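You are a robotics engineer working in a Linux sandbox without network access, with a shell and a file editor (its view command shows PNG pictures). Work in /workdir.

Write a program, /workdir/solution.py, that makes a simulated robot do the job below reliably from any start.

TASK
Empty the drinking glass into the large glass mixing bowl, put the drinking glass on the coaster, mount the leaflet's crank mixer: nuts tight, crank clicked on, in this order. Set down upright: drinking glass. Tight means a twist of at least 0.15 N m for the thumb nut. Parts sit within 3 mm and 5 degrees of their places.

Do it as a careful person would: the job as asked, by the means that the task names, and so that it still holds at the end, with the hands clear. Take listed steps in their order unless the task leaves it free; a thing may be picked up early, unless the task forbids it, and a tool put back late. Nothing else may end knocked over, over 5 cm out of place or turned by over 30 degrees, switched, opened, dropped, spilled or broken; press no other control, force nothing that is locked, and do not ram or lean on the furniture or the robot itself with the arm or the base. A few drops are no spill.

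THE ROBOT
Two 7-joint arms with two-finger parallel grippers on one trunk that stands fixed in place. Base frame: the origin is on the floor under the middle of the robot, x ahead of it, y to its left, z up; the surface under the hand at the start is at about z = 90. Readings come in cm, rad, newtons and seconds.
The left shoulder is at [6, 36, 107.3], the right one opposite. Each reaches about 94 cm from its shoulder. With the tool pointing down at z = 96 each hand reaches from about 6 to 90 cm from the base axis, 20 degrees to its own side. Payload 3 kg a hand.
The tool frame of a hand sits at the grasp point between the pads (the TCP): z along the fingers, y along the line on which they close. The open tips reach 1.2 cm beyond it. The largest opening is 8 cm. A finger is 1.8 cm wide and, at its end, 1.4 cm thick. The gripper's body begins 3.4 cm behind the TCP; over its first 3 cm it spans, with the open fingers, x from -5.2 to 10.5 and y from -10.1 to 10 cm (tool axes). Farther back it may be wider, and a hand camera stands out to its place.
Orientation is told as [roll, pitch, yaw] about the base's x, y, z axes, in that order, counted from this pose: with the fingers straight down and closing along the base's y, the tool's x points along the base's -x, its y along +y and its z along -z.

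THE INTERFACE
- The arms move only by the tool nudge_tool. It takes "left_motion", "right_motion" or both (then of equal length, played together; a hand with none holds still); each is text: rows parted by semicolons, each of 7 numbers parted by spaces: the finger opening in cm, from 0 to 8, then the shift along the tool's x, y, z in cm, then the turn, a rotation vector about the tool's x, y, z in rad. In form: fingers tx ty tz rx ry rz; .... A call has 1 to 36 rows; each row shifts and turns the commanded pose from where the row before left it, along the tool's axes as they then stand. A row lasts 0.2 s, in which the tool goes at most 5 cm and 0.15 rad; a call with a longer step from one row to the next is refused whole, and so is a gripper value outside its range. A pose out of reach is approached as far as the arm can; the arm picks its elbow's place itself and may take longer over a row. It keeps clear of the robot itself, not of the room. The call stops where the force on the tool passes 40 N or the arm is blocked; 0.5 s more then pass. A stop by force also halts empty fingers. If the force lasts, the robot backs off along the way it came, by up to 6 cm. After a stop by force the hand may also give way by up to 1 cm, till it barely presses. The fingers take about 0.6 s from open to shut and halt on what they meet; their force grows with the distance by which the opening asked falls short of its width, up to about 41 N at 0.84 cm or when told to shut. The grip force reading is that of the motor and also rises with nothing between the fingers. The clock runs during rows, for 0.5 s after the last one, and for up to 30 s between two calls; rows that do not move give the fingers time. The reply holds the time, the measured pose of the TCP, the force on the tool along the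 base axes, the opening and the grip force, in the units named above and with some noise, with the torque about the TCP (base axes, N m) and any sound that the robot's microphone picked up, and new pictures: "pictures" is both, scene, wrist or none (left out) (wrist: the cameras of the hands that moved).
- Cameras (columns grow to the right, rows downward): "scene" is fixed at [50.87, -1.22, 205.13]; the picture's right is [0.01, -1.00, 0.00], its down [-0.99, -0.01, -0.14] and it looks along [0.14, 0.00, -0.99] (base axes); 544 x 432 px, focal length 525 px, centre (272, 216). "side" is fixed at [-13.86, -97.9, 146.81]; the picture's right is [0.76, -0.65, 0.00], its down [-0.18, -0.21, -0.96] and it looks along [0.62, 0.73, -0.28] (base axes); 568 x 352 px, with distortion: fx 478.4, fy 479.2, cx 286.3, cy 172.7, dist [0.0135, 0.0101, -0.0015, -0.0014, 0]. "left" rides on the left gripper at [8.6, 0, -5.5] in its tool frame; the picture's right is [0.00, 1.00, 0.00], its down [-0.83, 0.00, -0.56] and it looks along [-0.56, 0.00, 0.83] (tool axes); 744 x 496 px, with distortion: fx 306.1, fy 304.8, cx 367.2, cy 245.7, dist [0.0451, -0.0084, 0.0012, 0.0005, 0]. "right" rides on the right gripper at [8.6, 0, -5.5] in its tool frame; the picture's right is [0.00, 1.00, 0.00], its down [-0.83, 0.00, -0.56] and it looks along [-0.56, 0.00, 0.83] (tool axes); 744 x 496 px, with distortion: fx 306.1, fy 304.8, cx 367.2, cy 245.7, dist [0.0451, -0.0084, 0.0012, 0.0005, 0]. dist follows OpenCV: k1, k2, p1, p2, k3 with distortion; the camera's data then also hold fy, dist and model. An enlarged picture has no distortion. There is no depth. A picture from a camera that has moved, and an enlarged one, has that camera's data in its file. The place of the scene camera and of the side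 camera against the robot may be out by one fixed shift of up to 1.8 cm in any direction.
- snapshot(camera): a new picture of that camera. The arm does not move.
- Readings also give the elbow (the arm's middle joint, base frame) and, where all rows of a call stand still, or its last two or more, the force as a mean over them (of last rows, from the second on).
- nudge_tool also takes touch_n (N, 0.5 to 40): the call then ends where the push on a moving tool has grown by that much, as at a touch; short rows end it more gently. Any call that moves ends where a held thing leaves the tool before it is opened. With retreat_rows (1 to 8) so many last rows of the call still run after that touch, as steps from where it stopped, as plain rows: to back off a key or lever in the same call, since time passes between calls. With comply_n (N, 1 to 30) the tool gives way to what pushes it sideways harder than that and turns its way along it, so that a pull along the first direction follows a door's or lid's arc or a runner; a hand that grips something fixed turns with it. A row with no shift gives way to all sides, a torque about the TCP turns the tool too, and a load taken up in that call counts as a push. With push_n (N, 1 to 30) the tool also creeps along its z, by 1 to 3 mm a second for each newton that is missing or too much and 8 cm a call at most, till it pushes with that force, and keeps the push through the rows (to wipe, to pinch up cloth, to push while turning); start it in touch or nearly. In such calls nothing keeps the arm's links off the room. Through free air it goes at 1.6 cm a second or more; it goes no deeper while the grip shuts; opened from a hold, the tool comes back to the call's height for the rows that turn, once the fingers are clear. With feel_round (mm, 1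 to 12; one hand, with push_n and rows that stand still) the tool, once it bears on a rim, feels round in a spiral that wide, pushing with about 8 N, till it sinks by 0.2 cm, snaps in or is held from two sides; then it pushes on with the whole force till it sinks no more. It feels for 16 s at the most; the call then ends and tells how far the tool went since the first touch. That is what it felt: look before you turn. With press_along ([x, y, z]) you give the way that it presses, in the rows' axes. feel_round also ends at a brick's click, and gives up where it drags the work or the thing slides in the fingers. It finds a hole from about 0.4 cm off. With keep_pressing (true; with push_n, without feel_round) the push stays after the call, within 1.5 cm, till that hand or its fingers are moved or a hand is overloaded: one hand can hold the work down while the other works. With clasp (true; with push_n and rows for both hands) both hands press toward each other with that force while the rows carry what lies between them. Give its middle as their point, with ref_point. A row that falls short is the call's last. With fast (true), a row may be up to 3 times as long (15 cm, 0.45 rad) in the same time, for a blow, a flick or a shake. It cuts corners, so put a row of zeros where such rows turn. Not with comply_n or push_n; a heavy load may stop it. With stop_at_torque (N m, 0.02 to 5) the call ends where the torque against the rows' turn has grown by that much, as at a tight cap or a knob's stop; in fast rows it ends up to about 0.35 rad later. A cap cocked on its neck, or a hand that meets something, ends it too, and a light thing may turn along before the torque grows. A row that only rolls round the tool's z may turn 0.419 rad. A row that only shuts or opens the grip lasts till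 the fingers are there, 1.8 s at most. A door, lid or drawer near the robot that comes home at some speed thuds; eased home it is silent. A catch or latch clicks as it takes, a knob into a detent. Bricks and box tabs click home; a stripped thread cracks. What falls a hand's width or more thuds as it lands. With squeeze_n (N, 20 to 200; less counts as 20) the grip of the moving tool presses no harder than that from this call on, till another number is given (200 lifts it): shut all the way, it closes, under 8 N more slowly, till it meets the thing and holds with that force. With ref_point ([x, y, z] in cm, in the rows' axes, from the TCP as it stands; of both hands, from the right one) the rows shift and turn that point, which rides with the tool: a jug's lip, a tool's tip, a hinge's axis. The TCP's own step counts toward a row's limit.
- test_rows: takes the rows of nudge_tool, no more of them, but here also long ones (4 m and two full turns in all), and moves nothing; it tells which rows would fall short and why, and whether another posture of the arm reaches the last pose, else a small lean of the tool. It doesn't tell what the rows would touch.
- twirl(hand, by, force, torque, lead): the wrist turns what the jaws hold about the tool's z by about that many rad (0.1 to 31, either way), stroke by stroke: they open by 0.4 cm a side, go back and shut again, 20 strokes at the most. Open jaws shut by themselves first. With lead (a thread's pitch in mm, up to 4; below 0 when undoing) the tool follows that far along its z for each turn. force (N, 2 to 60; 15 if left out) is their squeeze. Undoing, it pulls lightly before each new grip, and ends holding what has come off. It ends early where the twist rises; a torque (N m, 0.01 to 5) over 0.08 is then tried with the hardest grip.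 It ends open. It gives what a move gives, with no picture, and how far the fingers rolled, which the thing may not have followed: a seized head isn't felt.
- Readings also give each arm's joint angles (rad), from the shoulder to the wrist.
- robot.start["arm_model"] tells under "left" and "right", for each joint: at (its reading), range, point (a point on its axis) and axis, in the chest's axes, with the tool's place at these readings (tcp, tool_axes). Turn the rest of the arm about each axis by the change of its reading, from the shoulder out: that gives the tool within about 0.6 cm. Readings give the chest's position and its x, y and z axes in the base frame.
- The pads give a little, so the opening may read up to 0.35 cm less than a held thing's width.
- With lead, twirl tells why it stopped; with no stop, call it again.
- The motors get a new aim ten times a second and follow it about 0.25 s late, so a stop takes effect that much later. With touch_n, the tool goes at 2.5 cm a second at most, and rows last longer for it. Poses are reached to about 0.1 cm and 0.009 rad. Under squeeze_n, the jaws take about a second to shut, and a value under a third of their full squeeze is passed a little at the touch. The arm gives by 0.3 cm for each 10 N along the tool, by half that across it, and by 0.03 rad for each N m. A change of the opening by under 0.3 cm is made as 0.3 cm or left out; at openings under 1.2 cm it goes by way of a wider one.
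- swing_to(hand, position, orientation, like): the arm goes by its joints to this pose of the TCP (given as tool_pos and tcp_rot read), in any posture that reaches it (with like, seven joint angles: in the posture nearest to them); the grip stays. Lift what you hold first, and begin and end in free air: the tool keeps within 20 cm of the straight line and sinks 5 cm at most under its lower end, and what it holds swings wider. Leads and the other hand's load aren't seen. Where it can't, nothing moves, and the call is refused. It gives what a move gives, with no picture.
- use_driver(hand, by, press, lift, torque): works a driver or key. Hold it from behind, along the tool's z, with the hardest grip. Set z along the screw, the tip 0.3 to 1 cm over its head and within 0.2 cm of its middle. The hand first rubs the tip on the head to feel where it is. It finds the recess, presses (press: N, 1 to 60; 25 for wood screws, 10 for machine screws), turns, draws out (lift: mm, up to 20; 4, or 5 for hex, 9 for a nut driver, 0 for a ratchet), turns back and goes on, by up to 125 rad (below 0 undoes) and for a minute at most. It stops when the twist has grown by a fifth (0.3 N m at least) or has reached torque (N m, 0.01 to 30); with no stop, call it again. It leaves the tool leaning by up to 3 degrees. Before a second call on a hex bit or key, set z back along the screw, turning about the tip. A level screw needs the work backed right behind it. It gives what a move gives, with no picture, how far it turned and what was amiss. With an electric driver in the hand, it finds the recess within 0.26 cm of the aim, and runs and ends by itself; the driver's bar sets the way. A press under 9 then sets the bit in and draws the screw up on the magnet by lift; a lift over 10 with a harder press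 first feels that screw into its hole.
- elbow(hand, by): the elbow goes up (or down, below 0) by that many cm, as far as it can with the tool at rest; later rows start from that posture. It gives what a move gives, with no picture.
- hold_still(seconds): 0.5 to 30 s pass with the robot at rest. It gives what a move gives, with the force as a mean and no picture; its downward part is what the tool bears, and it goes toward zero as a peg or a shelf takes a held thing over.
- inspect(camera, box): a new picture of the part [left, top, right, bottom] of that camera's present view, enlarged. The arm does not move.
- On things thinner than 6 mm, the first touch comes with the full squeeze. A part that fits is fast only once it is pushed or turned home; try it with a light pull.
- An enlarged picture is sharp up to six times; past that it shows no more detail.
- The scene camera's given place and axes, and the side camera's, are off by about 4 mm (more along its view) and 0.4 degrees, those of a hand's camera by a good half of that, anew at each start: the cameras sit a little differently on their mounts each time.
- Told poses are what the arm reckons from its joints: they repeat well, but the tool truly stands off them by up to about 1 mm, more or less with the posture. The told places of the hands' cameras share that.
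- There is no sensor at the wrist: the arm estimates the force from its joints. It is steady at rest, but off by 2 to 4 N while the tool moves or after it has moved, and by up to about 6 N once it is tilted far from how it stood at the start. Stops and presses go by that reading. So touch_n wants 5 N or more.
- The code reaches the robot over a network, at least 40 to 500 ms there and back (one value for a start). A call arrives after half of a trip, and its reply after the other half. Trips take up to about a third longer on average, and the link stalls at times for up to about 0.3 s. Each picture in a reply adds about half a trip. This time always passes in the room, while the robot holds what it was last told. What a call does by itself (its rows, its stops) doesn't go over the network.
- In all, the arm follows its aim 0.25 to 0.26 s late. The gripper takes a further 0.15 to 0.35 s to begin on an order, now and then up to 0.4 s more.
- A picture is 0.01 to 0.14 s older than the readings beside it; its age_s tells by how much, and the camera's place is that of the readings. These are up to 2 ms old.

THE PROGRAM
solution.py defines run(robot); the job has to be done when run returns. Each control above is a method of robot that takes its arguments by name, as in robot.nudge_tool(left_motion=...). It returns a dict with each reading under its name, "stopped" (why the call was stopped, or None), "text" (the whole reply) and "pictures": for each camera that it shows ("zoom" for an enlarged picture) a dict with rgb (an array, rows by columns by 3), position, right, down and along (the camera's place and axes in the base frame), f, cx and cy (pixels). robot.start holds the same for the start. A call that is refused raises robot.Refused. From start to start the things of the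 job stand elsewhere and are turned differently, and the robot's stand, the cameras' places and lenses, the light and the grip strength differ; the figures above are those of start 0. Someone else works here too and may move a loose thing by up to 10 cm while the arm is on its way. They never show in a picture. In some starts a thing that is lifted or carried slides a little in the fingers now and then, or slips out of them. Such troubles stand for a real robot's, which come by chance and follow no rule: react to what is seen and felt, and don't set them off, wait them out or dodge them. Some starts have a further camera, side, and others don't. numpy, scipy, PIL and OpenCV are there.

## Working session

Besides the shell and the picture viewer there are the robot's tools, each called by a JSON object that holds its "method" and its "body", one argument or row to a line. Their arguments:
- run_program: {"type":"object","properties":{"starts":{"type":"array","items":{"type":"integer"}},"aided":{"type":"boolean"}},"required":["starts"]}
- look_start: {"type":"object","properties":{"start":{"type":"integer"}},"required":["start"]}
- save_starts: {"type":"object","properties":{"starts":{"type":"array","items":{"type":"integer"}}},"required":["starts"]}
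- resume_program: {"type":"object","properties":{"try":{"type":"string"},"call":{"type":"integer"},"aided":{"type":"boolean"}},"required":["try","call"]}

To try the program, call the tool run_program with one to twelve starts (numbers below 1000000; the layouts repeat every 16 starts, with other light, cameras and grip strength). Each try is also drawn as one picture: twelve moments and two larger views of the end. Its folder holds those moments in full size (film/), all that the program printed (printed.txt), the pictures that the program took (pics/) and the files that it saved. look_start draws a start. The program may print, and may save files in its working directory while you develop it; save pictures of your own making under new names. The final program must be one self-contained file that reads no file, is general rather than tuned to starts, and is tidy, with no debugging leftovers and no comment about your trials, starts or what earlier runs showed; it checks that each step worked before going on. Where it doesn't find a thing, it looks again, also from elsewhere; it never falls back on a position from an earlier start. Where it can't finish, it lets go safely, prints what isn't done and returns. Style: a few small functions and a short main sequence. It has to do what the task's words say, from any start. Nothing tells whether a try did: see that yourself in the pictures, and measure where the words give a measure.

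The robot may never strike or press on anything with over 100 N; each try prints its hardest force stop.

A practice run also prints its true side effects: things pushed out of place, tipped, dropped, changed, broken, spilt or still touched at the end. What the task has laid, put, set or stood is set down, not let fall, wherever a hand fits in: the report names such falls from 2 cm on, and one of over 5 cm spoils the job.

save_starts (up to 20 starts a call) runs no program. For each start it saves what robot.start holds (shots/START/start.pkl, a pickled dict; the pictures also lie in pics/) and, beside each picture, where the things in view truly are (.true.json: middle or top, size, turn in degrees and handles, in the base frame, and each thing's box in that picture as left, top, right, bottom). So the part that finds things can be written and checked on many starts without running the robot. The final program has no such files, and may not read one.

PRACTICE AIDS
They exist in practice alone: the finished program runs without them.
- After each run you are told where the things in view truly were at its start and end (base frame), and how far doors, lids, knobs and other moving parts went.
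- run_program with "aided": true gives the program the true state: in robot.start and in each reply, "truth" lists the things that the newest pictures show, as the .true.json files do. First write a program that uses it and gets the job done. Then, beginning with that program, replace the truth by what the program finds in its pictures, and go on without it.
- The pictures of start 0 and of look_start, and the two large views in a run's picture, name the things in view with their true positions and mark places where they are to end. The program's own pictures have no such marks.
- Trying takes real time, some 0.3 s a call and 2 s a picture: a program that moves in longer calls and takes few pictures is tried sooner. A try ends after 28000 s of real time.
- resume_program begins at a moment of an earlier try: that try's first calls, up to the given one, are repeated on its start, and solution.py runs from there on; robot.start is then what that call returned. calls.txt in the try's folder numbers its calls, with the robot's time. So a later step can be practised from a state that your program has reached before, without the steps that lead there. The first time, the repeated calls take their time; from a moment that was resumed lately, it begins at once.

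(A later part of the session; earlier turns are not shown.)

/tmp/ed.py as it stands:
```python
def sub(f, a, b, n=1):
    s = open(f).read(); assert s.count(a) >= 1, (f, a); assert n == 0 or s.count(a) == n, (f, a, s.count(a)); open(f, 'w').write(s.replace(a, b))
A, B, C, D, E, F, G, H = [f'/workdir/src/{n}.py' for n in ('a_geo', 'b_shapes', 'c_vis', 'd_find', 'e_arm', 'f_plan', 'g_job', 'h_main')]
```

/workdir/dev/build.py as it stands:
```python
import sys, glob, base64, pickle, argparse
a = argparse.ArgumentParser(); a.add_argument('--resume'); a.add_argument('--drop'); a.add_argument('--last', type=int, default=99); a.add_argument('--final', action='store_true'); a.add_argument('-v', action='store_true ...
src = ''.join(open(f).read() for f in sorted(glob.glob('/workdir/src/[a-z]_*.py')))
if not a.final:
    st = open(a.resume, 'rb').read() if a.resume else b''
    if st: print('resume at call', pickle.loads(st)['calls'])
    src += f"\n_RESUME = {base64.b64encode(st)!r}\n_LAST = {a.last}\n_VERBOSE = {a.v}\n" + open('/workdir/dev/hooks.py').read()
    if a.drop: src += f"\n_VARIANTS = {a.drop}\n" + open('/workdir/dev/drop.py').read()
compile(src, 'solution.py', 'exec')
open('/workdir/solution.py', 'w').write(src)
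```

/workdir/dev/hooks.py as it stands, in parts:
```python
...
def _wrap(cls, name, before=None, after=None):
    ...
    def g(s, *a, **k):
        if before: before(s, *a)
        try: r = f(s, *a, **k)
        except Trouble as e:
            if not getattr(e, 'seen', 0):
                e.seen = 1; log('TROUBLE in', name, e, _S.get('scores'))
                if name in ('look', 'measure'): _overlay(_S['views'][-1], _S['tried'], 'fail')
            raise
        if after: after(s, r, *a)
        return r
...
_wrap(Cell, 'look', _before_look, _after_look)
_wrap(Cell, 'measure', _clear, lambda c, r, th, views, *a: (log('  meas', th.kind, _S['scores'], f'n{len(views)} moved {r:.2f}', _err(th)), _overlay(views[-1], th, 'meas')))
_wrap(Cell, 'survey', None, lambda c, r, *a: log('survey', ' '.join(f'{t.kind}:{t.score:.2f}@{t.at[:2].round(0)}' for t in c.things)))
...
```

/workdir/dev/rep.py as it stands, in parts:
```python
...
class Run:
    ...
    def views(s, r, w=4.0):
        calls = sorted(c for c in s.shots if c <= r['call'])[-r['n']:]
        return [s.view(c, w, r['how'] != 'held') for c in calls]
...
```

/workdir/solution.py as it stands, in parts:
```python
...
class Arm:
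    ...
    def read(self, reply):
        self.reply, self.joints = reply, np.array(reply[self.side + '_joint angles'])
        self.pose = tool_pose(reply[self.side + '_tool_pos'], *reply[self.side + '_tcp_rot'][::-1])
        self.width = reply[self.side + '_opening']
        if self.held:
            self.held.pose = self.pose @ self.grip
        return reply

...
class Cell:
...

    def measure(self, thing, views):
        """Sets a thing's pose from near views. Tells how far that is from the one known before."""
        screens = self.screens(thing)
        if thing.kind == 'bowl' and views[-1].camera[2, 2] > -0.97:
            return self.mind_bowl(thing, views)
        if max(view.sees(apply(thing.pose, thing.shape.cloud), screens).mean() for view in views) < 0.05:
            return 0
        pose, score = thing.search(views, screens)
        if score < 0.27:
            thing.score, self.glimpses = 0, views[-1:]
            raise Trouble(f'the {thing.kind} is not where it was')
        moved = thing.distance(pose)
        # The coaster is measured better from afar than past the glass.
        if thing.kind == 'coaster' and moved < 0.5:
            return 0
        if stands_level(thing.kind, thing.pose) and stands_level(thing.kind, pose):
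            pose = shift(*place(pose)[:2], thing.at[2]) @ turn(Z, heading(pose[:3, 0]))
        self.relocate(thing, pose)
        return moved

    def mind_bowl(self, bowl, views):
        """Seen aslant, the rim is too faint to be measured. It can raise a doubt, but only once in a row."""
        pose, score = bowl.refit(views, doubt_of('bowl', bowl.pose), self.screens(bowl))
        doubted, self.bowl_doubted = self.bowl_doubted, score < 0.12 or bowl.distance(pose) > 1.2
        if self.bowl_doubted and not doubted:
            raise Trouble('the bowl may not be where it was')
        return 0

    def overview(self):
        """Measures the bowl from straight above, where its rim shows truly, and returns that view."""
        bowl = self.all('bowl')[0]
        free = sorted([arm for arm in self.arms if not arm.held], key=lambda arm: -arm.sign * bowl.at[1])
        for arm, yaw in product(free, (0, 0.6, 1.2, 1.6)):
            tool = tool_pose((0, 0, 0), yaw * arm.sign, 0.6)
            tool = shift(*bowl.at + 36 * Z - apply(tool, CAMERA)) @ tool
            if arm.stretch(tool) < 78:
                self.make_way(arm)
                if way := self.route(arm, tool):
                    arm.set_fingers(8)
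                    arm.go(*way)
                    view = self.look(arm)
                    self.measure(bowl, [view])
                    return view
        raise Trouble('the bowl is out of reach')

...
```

View /workdir/pics/m.png

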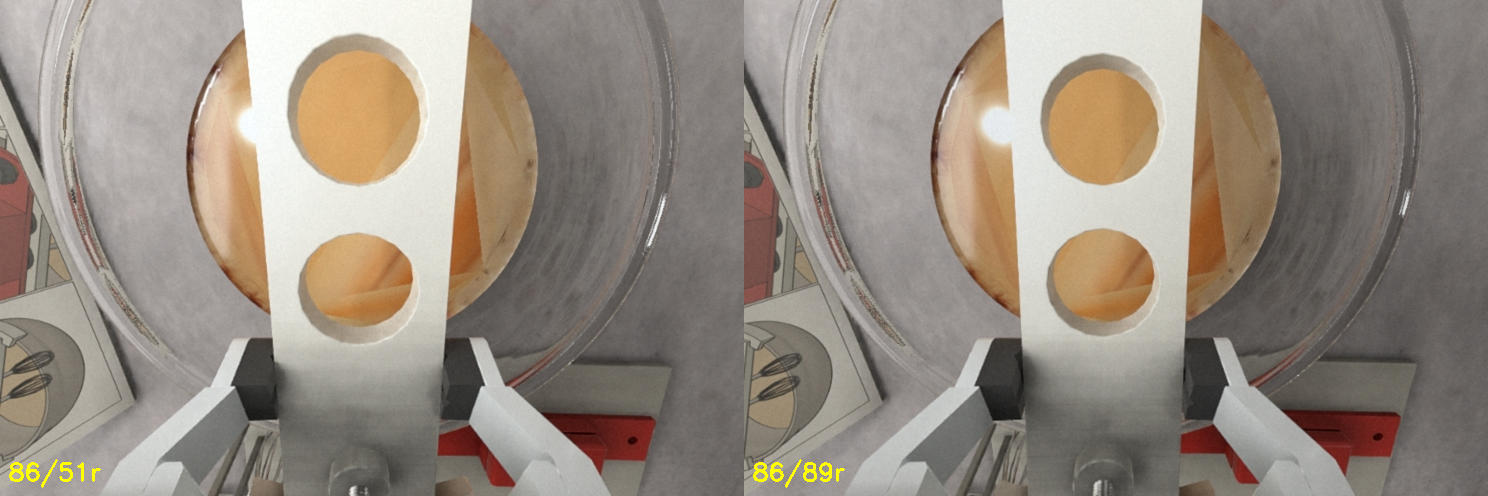

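```bash
cd /workdir; cat src/d_find.py src/c_vis.py
```

```text
# ---------------------------------------------------------------- finding things

CELL = 0.3
GRID = np.stack(np.meshgrid(np.arange(26, 116, CELL), np.arange(-72, 72, CELL), indexing='ij'), -1)


def stands_out(colours, size, how):
    return cv2.morphologyEx(colours.mean(2), how, np.ones((int(size / CELL) | 1,) * 2))


CUES = {
    'dark': lambda c: stands_out(c, 6, cv2.MORPH_BLACKHAT) * 2.5 - 0.8,
    'line': lambda c: stands_out(c, 1.2, cv2.MORPH_BLACKHAT) * 5 - 0.2,
    'faint line': lambda c: stands_out(c, 1.2, cv2.MORPH_BLACKHAT) * 16 - 0.5,
    'busy': lambda c: stands_out(c, 1.6, cv2.MORPH_GRADIENT) * 12 - 1.6,
    'white': lambda c: c.mean(2) * 1.5 + 0.3,
    'red': lambda c: (c @ [1, -1, 0] - abs(c @ [0, 1, -1])).clip(0) * 2.5,
    'tan': lambda c: c @ [2.5, 0, -2.5],
    'green': lambda c: np.where(abs(c @ [1, 0, -1]) < 0.3, c @ [-8, 16, -8] + 0.2, 0),
}


def edge_ways(chart):
    """The edges in a map, faint or strong, as complex numbers whose angle is twice their direction."""
    along_x, along_y = np.gradient(cv2.GaussianBlur(chart, None, 1.5))
    ways = (along_y - 1j * along_x) ** 2
    return ways / (abs(ways) + 0.006 ** 2)


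def overhead(views, z, cue, screens=(), measure=lambda chart: chart.clip(0, 1)):
    """A map of how strongly the views show a cue at height z."""
    points = np.dstack([GRID, np.full(GRID.shape[:2], z)])
    coarse = points[2::4, 2::4]
    total, count = 0, 0.5
    for view in views:
        seen = view.sees(coarse.reshape(-1, 3), screens).reshape(coarse.shape[:2]) & (norm(coarse - view.eye, axis=2) < 62)
        seen = cv2.resize(seen.astype(np.float32), GRID.shape[1::-1]) > 0.99
        colours = view.sample(view.project(points), 1)
        total = total + seen * measure(CUES[cue](colours - np.median(colours[seen][::7], axis=0)))
        count = count + seen
    return total / count


def peaks(chart, size, count, least=0.1):
    """Poses on the table where a map looks like a ring or disc (outer, inner radius) or a bar ([length, width])."""
    bar = isinstance(size, list)
    span = np.arange(-(reach := int((norm(size) / 2 if bar else size[0]) / CELL) + 6), reach + 1) * CELL
    x, y = np.meshgrid(span, span, indexing='ij')
    yaws = np.linspace(0, pi, int(size[0] * max(1, 2 / size[1])), endpoint=False) if bar else [0.0]
    scores = []
    for yaw in yaws:
        if bar:
            out = np.maximum(abs(x * cos(yaw) + y * sin(yaw)) - size[0] / 2, abs(y * cos(yaw) - x * sin(yaw)) - size[1] / 2)
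        else:
            out = np.maximum(np.hypot(x, y) - size[0], size[1] - np.hypot(x, y))
        inside, around = (out <= 0) & (out > -2.5), (out > 0.3) & (out < 1.5)
        scores.append(cv2.filter2D(chart, -1, inside / inside.sum() - around / around.sum()))
    best, found = np.max(scores, 0), []
    while len(found) < count and best.max() > least:
        at = np.unravel_index(best.argmax(), best.shape)
        found.append(shift(*GRID[at], TABLE) @ turn(Z, yaws[int(np.argmax([score[at] for score in scores]))]))
        best[norm(GRID - GRID[at], axis=2) < max(2, 0.3 * size[0])] = 0
    return found


def slanted_bars(charts, edges, count, near):
    """Poses near a point, level or not, at which maps of edge_ways for each cm of height bear out the edges of a bar."""
    def poses(x, y, z, yaw, pitch):
        along, across = np.c_[cos(yaw) * cos(pitch), sin(yaw) * cos(pitch), sin(pitch)], np.c_[-sin(yaw), cos(yaw), 0 * yaw]
        return np.stack([along, across, np.c_[x, y, z]], 1)

    def scores(bars):
        cells = ((probes @ poses(*bars.T) - [*GRID[0, 0], 0]) / [CELL, CELL, 1]).T
        return (ways @ map_coordinates(charts, cells, order=1, mode='nearest') * np.exp(-2j * bars[:, 3])).real
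    probes, ways, chance = edges[:, :3] * [1, 1, 0] + Z, (edges[:, 3:5] @ [1, -1j]) ** 2, np.random.default_rng(0)
    low, high = (*near[:2] - 18, 1, 0, -0.8), (*near[:2] + 18, 14, pi, 0.8)
    bars = chance.uniform(low, high, (80000, 5))
    bars = bars[scores(bars).argsort()[-1000:]]
    for spread in np.geomspace(1.5, 0.2, 60):
        others = (bars + chance.normal(0, spread, bars.shape) * [1, 1, 1, 0.1, 0.1]).clip(low, high)
        bars = np.where((scores(others) > scores(bars))[:, None], others, bars)
    bars, found = bars[scores(bars).argsort()], []
    while len(found) < count and len(bars):
        along, across, at = poses(*bars.T)[-1]
        found.append(frame([along, across, np.cross(along, across)], at + TABLE * Z))
        bars = bars[norm(bars[:, :3] - at, axis=1) > 5]
    return found


ROUND = ('beater', 'nut', 'glass', 'bowl', 'side bowl', 'coaster')
TUMBLING = ('beater', 'crank')
MATS = {'mixer board': 0.8, 'crank board': 0.8, 'coaster': 0.6}


def all_ways(pose, count):
    return [turn(Z, angle) @ pose for angle in np.arange(count) * 2 * pi / count]


def resting(kind, pose):
    """The pose, moved so that such a thing stands with its middle on the origin."""
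    points = apply(pose, SHAPES[kind].corners)
    return shift(*-(points.min(0) + points.max(0))[:2] / 2, -points[:, 2].min()) @ pose


def stands_level(kind, pose):
    return kind not in TUMBLING and pose[2, 2] > 0.994


def doubt_of(kind, pose):
    """How far a thing may be off a known pose, along and about the base's axes."""
    return [0.6, 0.6, 0.08, 0.004, 0.004, 0.1] if stands_level(kind, pose) else [0.6, 0.6, 0.2, 0.09, 0.09, 0.1]


FALLEN_NUT = [pose for tilt, count in ((0.78, 8), (pi / 2, 8), (pi, 1)) for pose in all_ways(resting('nut', turn(Y, tilt)), count)]


class Thing:
    """base: the thing on which it has been seated, if any."""

    def __init__(self, kind, pose, score=1.0):
        self.kind, self.shape, self.pose, self.score = kind, SHAPES[kind], pose, score
        self.base, self.tight = None, False

    def settle(self, things):
        """Lets the thing rest on the table or a mat, and gives a lying beater a level y axis."""
        if self.kind != 'beater' and self.pose[2, 2] > 0.994:
            self.pose = shift(*self.at) @ turn(Z, heading(self.pose[:3, 0]))
        points = apply(self.pose, self.shape.corners)
        heights = points[:, 2] - TABLE
        for mat in [thing for thing in things if thing.kind in MATS and self.kind not in MATS]:
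            heights -= MATS[mat.kind] * (abs(apply(inv(mat.pose), points)[:, :2]) < mat.shape.corners.max(0)[:2]).all(1)
        if abs(heights.min()) < 0.7 and not self.hangs:
            self.pose = shift(z=-heights.min()) @ self.pose
        if self.kind == 'beater' and not self.hangs:
            self.pose = self.pose @ turn(Z, heading(-self.pose[2]))

    def refit(self, views, doubt, screens, axes=None, guess=None):
        """The pose near the known one that suits the views, and its support. A round thing keeps its spin."""
        guess = self.pose if guess is None else guess
        pose, score = fit(self.shape, guess, views, doubt, axes=axes, screens=screens)
        return pose @ turn(Z, rotvec(inv(pose) @ guess)[2] * (self.kind in ROUND)), score

    def search(self, views, screens):
        """The best of the fits from the known pose and, if that has little support, from poses round it."""
        finds = [self.refit(views, doubt_of(self.kind, self.pose), screens)]
        if finds[0][1] < 0.62:
            guesses = [shift(*apply(spin, 0.5 * X)) @ self.pose for spin in all_ways(shift(), 6)]
            if self.kind in TUMBLING:
                guesses += [about(self.at, turn(Z, angle)) @ self.pose for angle in (0.2, -0.2)]
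            if self.kind == 'nut' and not self.base:
                foot = shift(*self.middle[:2], apply(self.pose, self.shape.corners)[:, 2].min())
                guesses += [foot @ rest for rest in (shift(), *FALLEN_NUT)]
            finds += [self.refit(views, doubt_of(self.kind, guess), screens, guess=guess) for guess in guesses]
        return max(finds, key=lambda find: find[1] + 0.03 * (find is finds[0]))

    def distance(self, pose):
        """How far the thing is from a pose, at its farthest corner."""
        return norm(apply(self.pose, self.shape.corners) - apply(pose, self.shape.corners), axis=1).max()

    @property
    def hangs(self):
        return self.kind == 'beater' and self.pose[2, 2] > 0.7

    @property
    def at(self):
        return place(self.pose)

    @property
    def middle(self):
        return apply(self.pose, self.shape.cloud.mean(0))


# For each kind: the cue that shows it, at what height and size, the number of places to try,
# the poses that it may have there, and how far it may then be off in height and in tilt.
LOOKS = {
    'bowl': [('line', 10.2, (11.4, 10.8), 2, [shift()], 0.15, 0.003)],
    'side bowl': [('line', 8.9, (10, 9.4), 4, [shift()], 0.15, 0.003)],
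    'leaflet': [('faint line', 0, [42, 1], 8, [turn(Z, -pi / 2) @ shift(9.65, y) for y in range(-13, 14)], 0.1, 0.003)],
    'mixer board': [('green', 0.8, [34, 23], 3, all_ways(shift(), 2), 0.1, 0.003)],
    'crank board': [('green', 0.8, [15, 13], 4, all_ways(shift(), 4), 0.1, 0.003)],
    'bridge': [('white', 3, [21.6, 4.8], 5, [shift(x, 0, 2.8) for x in range(-5, 6)], 0.5, 0.03)],
    'gearbox': [('red', 1.3, [19.2, 4], 3, [shift(z=0.6)], 0.5, 0.03)],
    'glass': [('line', 10.8, (4.25, 3.7), 4, [shift(z=0.2)], 0.3, 0.003)],
    'coaster': [('tan', 0.6, (4.8, 0), 4, [shift()], 0.1, 0.003)],
    'beater': [('dark', 1.9, (1.5, 0), 14, all_ways(shift(z=2.3) @ turn(Y, 1.5) @ shift(z=0.55), 16), 0.5, 0.1),
               ('dark', 11.2, (1.9, 0), 8, [shift(z=11.2), shift(z=10.4)], 0.5, 0.2)],
    'crank': [('dark', 1.9, (1.5, 0), 14, all_ways(shift(-5.6, 0, 0.7), 18)
               + all_ways(shift(z=1.9) @ turn(X, 1.43) @ shift(-5.6, 0, -3), 18)
               + all_ways(shift(z=1.9) @ turn(X, -1.43) @ shift(-5.6, 0, -3), 18), 0.4, 0.08)],
    'nut': [('dark', 1.9, (1.5, 0), 14, [shift(z=0.6)], 0.5, 0.02)],
    'fallen nut': [('dark', 1.9, (1.5, 0), 14, [shift(z=0.4) @ pose for pose in FALLEN_NUT], 0.5, 0.15),
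                   ('dark', 13.8, (1.5, 0), 6, [shift(z=12.6) @ pose for pose in (shift(), *FALLEN_NUT)], 0.5, 0.15)],
    'fallen crank': [('dark', 19, (1.5, 0), 4, all_ways(shift(-5.6, 0, 15.8), 18), 0.5, 0.1)],
}
# For the long parts, which may come to lie any way on other things: the cue, the edges that it shows and their height.
BARS = {'bridge': ('white', np.vstack([bar_edges(10.8, 2.4), *[loop_edges(circle(1.6, 0, x, count=16)) for x in (HOLE, -HOLE)]]), -0.5),
        'gearbox': ('red', bar_edges(9.6, 2), 0.8)}
OPAQUE = ('bowl', 'leaflet', 'mixer board', 'bridge', 'gearbox')


def screens_of(things):
    return [(thing.shape, thing.pose) for thing in things if thing.kind in OPAQUE]


def best_views(views, point, count, screens):
    clear = [view for view in views if view.sees(point + np.eye(3) + 0.3 * Z, screens).all()]
    return sorted(clear, key=lambda view: norm(view.eye - point))[:count]


def usual_trials(looks, views, screens, spots):
    """Guessed poses, their doubt and views of them for each place where a cue shows. spots keeps the places of each cue."""
    for cue, z, size, count, poses, rise, tilt in looks:
        hiding, least = (screens, 0.2) if cue == 'dark' else ((), 0.02)
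        if (key := (cue, z, str(size))) not in spots:
            bowls = [screen for screen in hiding if screen[0] is SHAPES['bowl']]
            spots[key] = peaks(overhead(views, TABLE + z, cue, bowls), size, count, least)
        for spot in spots[key]:
            yield spot @ poses, [1.5, 1.5, rise, tilt, tilt, 0.2], best_views(views, place(spot) + z * Z, 5, hiding)


def tumbled_trials(old, views):
    """As usual_trials, for a long part in any pose near the one in which it was lost."""
    cue, edges, middle = BARS[old.kind]
    for bar in slanted_bars(np.dstack([overhead(views, TABLE + z, cue, (), edge_ways) for z in range(17)]), edges, 4, old.at):
        for roll in radians(range(0, 360, 30)):
            guesses = [bar @ shift(0, y, z) @ turn(X, roll) @ shift(z=-middle) for y, z in product((-1, 0, 1), repeat=2)]
            yield guesses, [2, 2, 2, 0.3, 0.3, 0.3], best_views(views, place(bar), 5, ())


def candidates(kind, trials, known):
    """The best fits of a kind that come of the trials."""
    shape, screens = SHAPES[kind], screens_of(known)
    rough = [(*fit(shape, guess, near[:3], doubt, (0.7, 0.35), screens=screens), near, doubt)
             for guesses, doubt, near in trials if len(near) > 1 for guess in likeliest(shape, guesses, near[:2])[:3]]
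    rough = [trial for trial in sorted(rough, key=lambda trial: -trial[1])
             if np.mean([view.sees(apply(trial[0], shape.edges[::5, :3]), screens) for view in trial[2]]) > 0.25
             and not any(overlap(Thing(kind, trial[0]), other) for other in known)]
    return [Thing(kind, *fit(shape, pose, near, doubt, (0.3, 0.2, 0.12), screens=screens))
            for pose, _, near, doubt in rough[:12 if kind == 'beater' else 6]]


# What is sought, in this order; the kinds of which there are two; the support that a find needs.
SOUGHT = [['bowl', 'side bowl'], ['leaflet'], ['mixer board'], ['crank board'], ['bridge'], ['gearbox'], ['coaster'],
          ['glass'], ['crank', 'nut', 'beater'], ['fallen nut', 'fallen crank']]
TWINS = ('side bowl', 'nut', 'beater')
NEEDED = {'bowl': 0.25, 'side bowl': 0.22, 'leaflet': 0.3, 'mixer board': 0.35, 'crank board': 0.4, 'bridge': 0.34,
          'gearbox': 0.38, 'coaster': 0.35, 'glass': 0.3, 'crank': 0.4, 'nut': 0.36, 'beater': 0.25}


def overlap(one, other):
    points = apply(inv(other.pose) @ one.pose, one.shape.edges[::3, :3])
    if one.kind == other.kind or 'bowl' in one.kind and 'bowl' in other.kind:
        return norm(one.middle - other.middle) < (2 if one.kind in ('nut', 'beater') else 10)
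    return other.kind not in (*MATS, 'bowl') and other.shape.distance(points, 0) < -0.4


def believable(thing, things, missed):
    """Whether a find has the support that it needs, a place of its own and something to rest on."""
    strayed = min([norm((thing.middle - old.middle)[:2]) for old in missed if old.kind == thing.kind], default=0) > 30
    if thing.score < NEEDED[thing.kind] + 0.14 * strayed or any(overlap(thing, other) for other in things):
        return False
    cloud = apply(thing.pose, thing.shape.cloud)
    return (apply(thing.pose, thing.shape.corners)[:, 2].min() < TABLE + 1.5 and not thing.hangs
            or any(cKDTree(apply(other.pose, other.shape.cloud)).query(cloud)[0].min() < 1.5 for other in things))


def find_things(views, known, missed):
    """The known things and all others that the views show. missed: things where they were last known."""
    def lacking(kind):
        return sum(thing.kind == kind for thing in things) < 1 + (kind in TWINS)
    things, spots = list(known), {}
    for group in SOUGHT:
        finds = [thing for name in group if lacking(kind := name.removeprefix('fallen '))
                 for thing in candidates(kind, usual_trials(LOOKS[name], views, screens_of(things), spots), things)]
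        for old in [old for old in missed if old.kind in group and old.kind in BARS and lacking(old.kind)][-1:]:
            finds += candidates(old.kind, tumbled_trials(old, views), things)
        for thing in sorted(finds, key=lambda find: -find.score):
            if lacking(thing.kind) and believable(thing, things, missed):
                thing.settle(things)
                things.append(thing)
    return things


def find_clutter(views, things):
    """Points on all else that lies on the table, taken to be round in section, and places where the table is bare."""
    busy = np.minimum(overhead(views, TABLE + 1, 'busy'), overhead(views, TABLE + 3, 'busy')) > 0.35
    clouds = [apply(thing.pose, thing.shape.cloud) for thing in things]
    for thing, cloud in zip(things, clouds):
        blur = 2 if thing.kind in MATS else np.clip(0.6 * (cloud[:, 2].max() - TABLE), 2.5, 6)
        busy[busy] = cKDTree(cloud[:, :2]).query(GRID[busy], distance_upper_bound=blur)[0] > blur
    busy = cv2.morphologyEx(busy.astype(np.uint8), cv2.MORPH_CLOSE, np.ones((13, 13)))
    depths = CELL * cv2.distanceTransform(busy, cv2.DIST_L2, 3).clip(0, 3.3 / CELL)
    radii = cv2.dilate(depths, np.ones((19, 19)))
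    spots = np.dstack([GRID, radii + np.sqrt(depths * (2 * radii - depths))])[::3, ::3][(busy * radii)[::3, ::3] > 0.75]
    places = np.array(list(product(range(35, 58, 2), range(-32, 33, 2))))
    space = cKDTree(np.vstack([spots, *clouds])[:, :2]).query(places)[0]
    return np.vstack([spots * [1, 1, share] + TABLE * Z for share in (0.33, 0.67, 1)]), places[space > min(9, space.max() - 1)]


# ---------------------------------------------------------------- pictures

class View:
    """A picture with its camera's pose and the things that may hide others in it."""

    def __init__(self, picture, correction=np.eye(4), screens=()):
        self.camera = correction @ frame([picture[key] for key in ('right', 'down', 'along')], picture['position'])
        self.eye = place(self.camera)
        self.focal = np.array([picture['f'], picture.get('fy', picture['f'])])
        self.centre = np.array([picture['cx'], picture['cy']]) - 0.5
        self.lens = picture.get('dist', np.zeros(5))
        self.image = np.log(picture['rgb'].astype(np.float32) + 16)
        self.screens, self.layers = list(screens), {}

    def project(self, points):
        local = (points - self.eye) @ self.camera[:3, :3]
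        x, y = np.moveaxis((local[..., :2] / np.maximum(local[..., 2:], 0.1)).clip(-2, 2), -1, 0)
        k1, k2, p1, p2, _ = self.lens
        r2 = x * x + y * y
        scale = 1 + k1 * r2 + k2 * r2 * r2 + 2 * (p1 * y + p2 * x)
        return (np.stack([x * scale + p2 * r2, y * scale + p1 * r2], -1) * self.focal + self.centre).astype(np.float32)

    def sees(self, points, screens=()):
        pixels = self.project(points)
        seen = ((pixels > 2) & (pixels < np.array(self.image.shape[1::-1]) - 3)).all(1)
        for shape, pose in [*self.screens, *screens]:
            seen[seen] = ~shape.hides(apply(inv(pose), points[seen]), apply(inv(pose), self.eye), 0.06)
        return seen

    def sample(self, pixels, level=0):
        """The log colours at the pixels, blurred over some 2 ** (level / 2) of them."""
        if level not in self.layers:
            self.layers[level] = cv2.GaussianBlur(self.image, None, 0.7 * 2 ** (level / 2))
        return cv2.remap(self.layers[level], pixels, None, cv2.INTER_LINEAR, borderMode=cv2.BORDER_REPLICATE)


OFFSETS = np.arange(-13, 14)


def match_edges(shape, pose, view, spread, screens=()):
    """For each edge sample in view: its place, the direction across it, how far off the
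    picture shows an edge, that edge's strength (0 to 1) and the length that the sample stands for."""
    index, on_outline = shape.outline(apply(inv(pose), view.eye))
    seen = view.sees(apply(pose, shape.edges[index, :3]), screens)
    edges, tones, on_outline = shape.edges[index[seen]], shape.tones[index[seen]], on_outline[seen]
    if len(edges) < 3:
        return np.zeros((0, 9))
    points, tangents = apply(pose, edges[:, :3]), edges[:, 3:6] @ pose[:3, :3].T
    rays = points - view.eye
    across = np.cross(unit(rays), tangents)
    lengths = edges[:, 12] * norm(across, axis=1)
    across = unit(across) * np.sign((across * ((edges[:, 6:9] + edges[:, 9:12]) @ pose[:3, :3].T)).sum(1) + 1e-9)[:, None]
    pixel = np.median(rays @ view.camera[:3, 2]) / view.focal[0]
    step = max(spread / 4, 0.6 * pixel, 0.05 * (tones == RIM).any())
    lines = points[:, None] + OFFSETS[:, None] * step * across[:, None]
    level = int(max(0, 2 * np.log2(step / pixel / 0.7)))
    slide = 2 * step * tangents[:, None]
    before, after = view.sample(view.project(lines - slide), level), view.sample(view.project(lines + slide), level)
    colours = (before + after + view.sample(view.project(lines), level)) / 3
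    change = colours[:, 4:] - colours[:, :-4]
    tone = np.where(on_outline | (tones == RIM), tones, PLAIN)[:, None]
    ridge = cv2.blur(colours.mean(2), (3, 1))
    ridge = cv2.morphologyEx(ridge, cv2.MORPH_BLACKHAT, np.ones((1, int(0.45 / step) * 2 + 3)))[:, 2:-2]
    response = np.select([tone == DARK, tone == RED, tone == RIM],
                         [change.mean(2), change[..., 1] - change[..., 0], cv2.blur(ridge, (int(0.15 / step) * 2 + 1, 1))],
                         norm(change, axis=2) / 1.7)
    left, middle, right = response[:, :-2], response[:, 1:-1], response[:, 2:]
    contrast = (middle - 0.5 * norm(after - before, axis=2)[:, 3:-3] / 1.7).clip(0)
    strength = np.where((middle > left) & (middle >= right), contrast ** 2, 0)
    strength /= strength + np.where(tone == PLAIN, 0.07, 0.2) ** 2
    offsets = step * (OFFSETS[3:-3] + ((left - right) / (2 * (left + right - 2 * middle) - 1e-9)).clip(-0.5, 0.5))
    best = np.arange(len(points)), (strength * np.exp(-0.5 * (offsets / (6 * step)) ** 2)).argmax(1)
    return np.c_[points, across, offsets[best], strength[best], lengths]


def support(matches, tolerance, expected=0.0):
    """The share of a shape's visible edges that the pictures bear out. What they lack of an expected length counts as chance."""
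    agree = matches[:, 7] * np.exp(-0.5 * (matches[:, 6] / tolerance) ** 2)
    lack = max(0, expected - matches[:, 8].sum())
    return (agree @ matches[:, 8] + 0.25 * lack) / (matches[:, 8].sum() + lack + 2)


def miscolour(pose, view, screens):
    """The share of a nut that the view shows in the wrong colour for a pose."""
    wrong = []
    for brass, marks, other in NUT_MARKS:
        points = apply(pose, marks)
        shown = view.sample(view.project(points[None]))[0] @ [1, 0, -1] > 0.55
        wrong += list((shown != brass)[view.sees(points, [*screens, (other, pose)])])
    return sum(wrong) / (len(wrong) + 1)


def by_colour(pose, score, views, screens):
    """A nut's outline is much the same either way up, so its brass end decides. Returns the pose and support."""
    poses = pose, pose @ about(1.07 * Z, turn(X, pi))
    wrong = [np.mean([miscolour(pose, view, screens) for view in views]) for pose in poses]
    flipped = int(wrong[1] < wrong[0] - 0.1)
    return poses[flipped], score - max(0, wrong[flipped] - 0.1)


def likeliest(shape, guesses, views, expected=0.0):
    """The guessed poses, those first that the views roughly bear out."""
    return sorted(guesses, key=lambda guess: -support(np.vstack([match_edges(shape, guess, view, 0.3) for view in views]), 0.3, expected))


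def fit(shape, guess, views, doubt, spreads=(0.5, 0.25, 0.12, 0.06), axes=None, screens=()):
    """The pose near guess that suits the views best, and its support.

    doubt: how far guess may be off along and about the axes (the base's, if none are given)."""
    axes = shift(*place(guess)) if axes is None else axes
    change, pose = np.zeros(6), guess
    for spread in np.repeat(spreads, 2):
        matches = np.vstack([match_edges(shape, pose, view, spread, screens) for view in views])
        points, across = apply(inv(axes), matches[:, :3]), matches[:, 3:6] @ axes[:3, :3]
        slopes, step = np.c_[across, np.cross(points - change[:3], across)], np.zeros(6)
        for _ in range(4):
            left = matches[:, 6] - slopes @ step
            weights = matches[:, 7] * matches[:, 8] / (1 + (left / spread * 1.5) ** 2) ** 2 / spread ** 2
            prior = np.asarray(doubt, float) ** -2
            step = np.linalg.solve((slopes.T * weights) @ slopes + np.diag(prior),
                                   (slopes.T * weights) @ matches[:, 6] - prior * change)
        change = change + step
        pose = axes @ shift(*change[:3]) @ turn(change[3:]) @ inv(axes) @ guess
    matches[:, 6] -= slopes @ step
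    score = support(matches, max(spreads[-1], 0.08))
    if shape is SHAPES['nut']:
        return by_colour(pose, score, views, screens)
    # Upside down, the bridge hides its studs and is all too easy to fit.
    return pose, score - 0.17 * (shape is SHAPES['bridge'] and pose[2, 2] < 0)
```

```bash
cd /workdir; cat > /tmp/e1.py <<'EOF'
exec(open('/tmp/ed.py').read())
sub(G, '''    def measure(self, thing, views):
        """Sets a thing's pose from near views. Tells how far that is from the one known before."""
        screens = self.screens(thing)
        if thing.kind == 'bowl' and views[-1].camera[2, 2] > -0.97:
            return self.mind_bowl(thing, views)
''', '''    def measure(self, thing, views):
        return (self.mind_bowl if thing.kind == 'bowl' else self.locate)(thing, views)

    def locate(self, thing, views):
        """Sets a thing's pose from the views. Tells how far that is from the one known before."""
        screens = self.screens(thing)
''')
sub(G, '''        """Seen aslant, the rim is too faint''', '''        """From near by, the rim is too faint''')
sub(G, '''                    self.measure(bowl, [view])
''', '''                    self.locate(bowl, [view])
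''')
EOF
python /tmp/e1.py; sed -i "s/_wrap(Cell, 'measure', _clear/_wrap(Cell, 'mind_bowl', _clear, lambda c, r, *a: log('  minded bowl', _S['scores']))\n_wrap(Cell, 'locate', _clear/; s/if name in ('look', 'measure')/if name in ('look', 'locate', 'mind_bowl')/" dev/hooks.py; python dev/build.py; python -c "import ast;ast.parse(open('solution.py').read())"; grep -c DROP solution.py
```

```text
0
```

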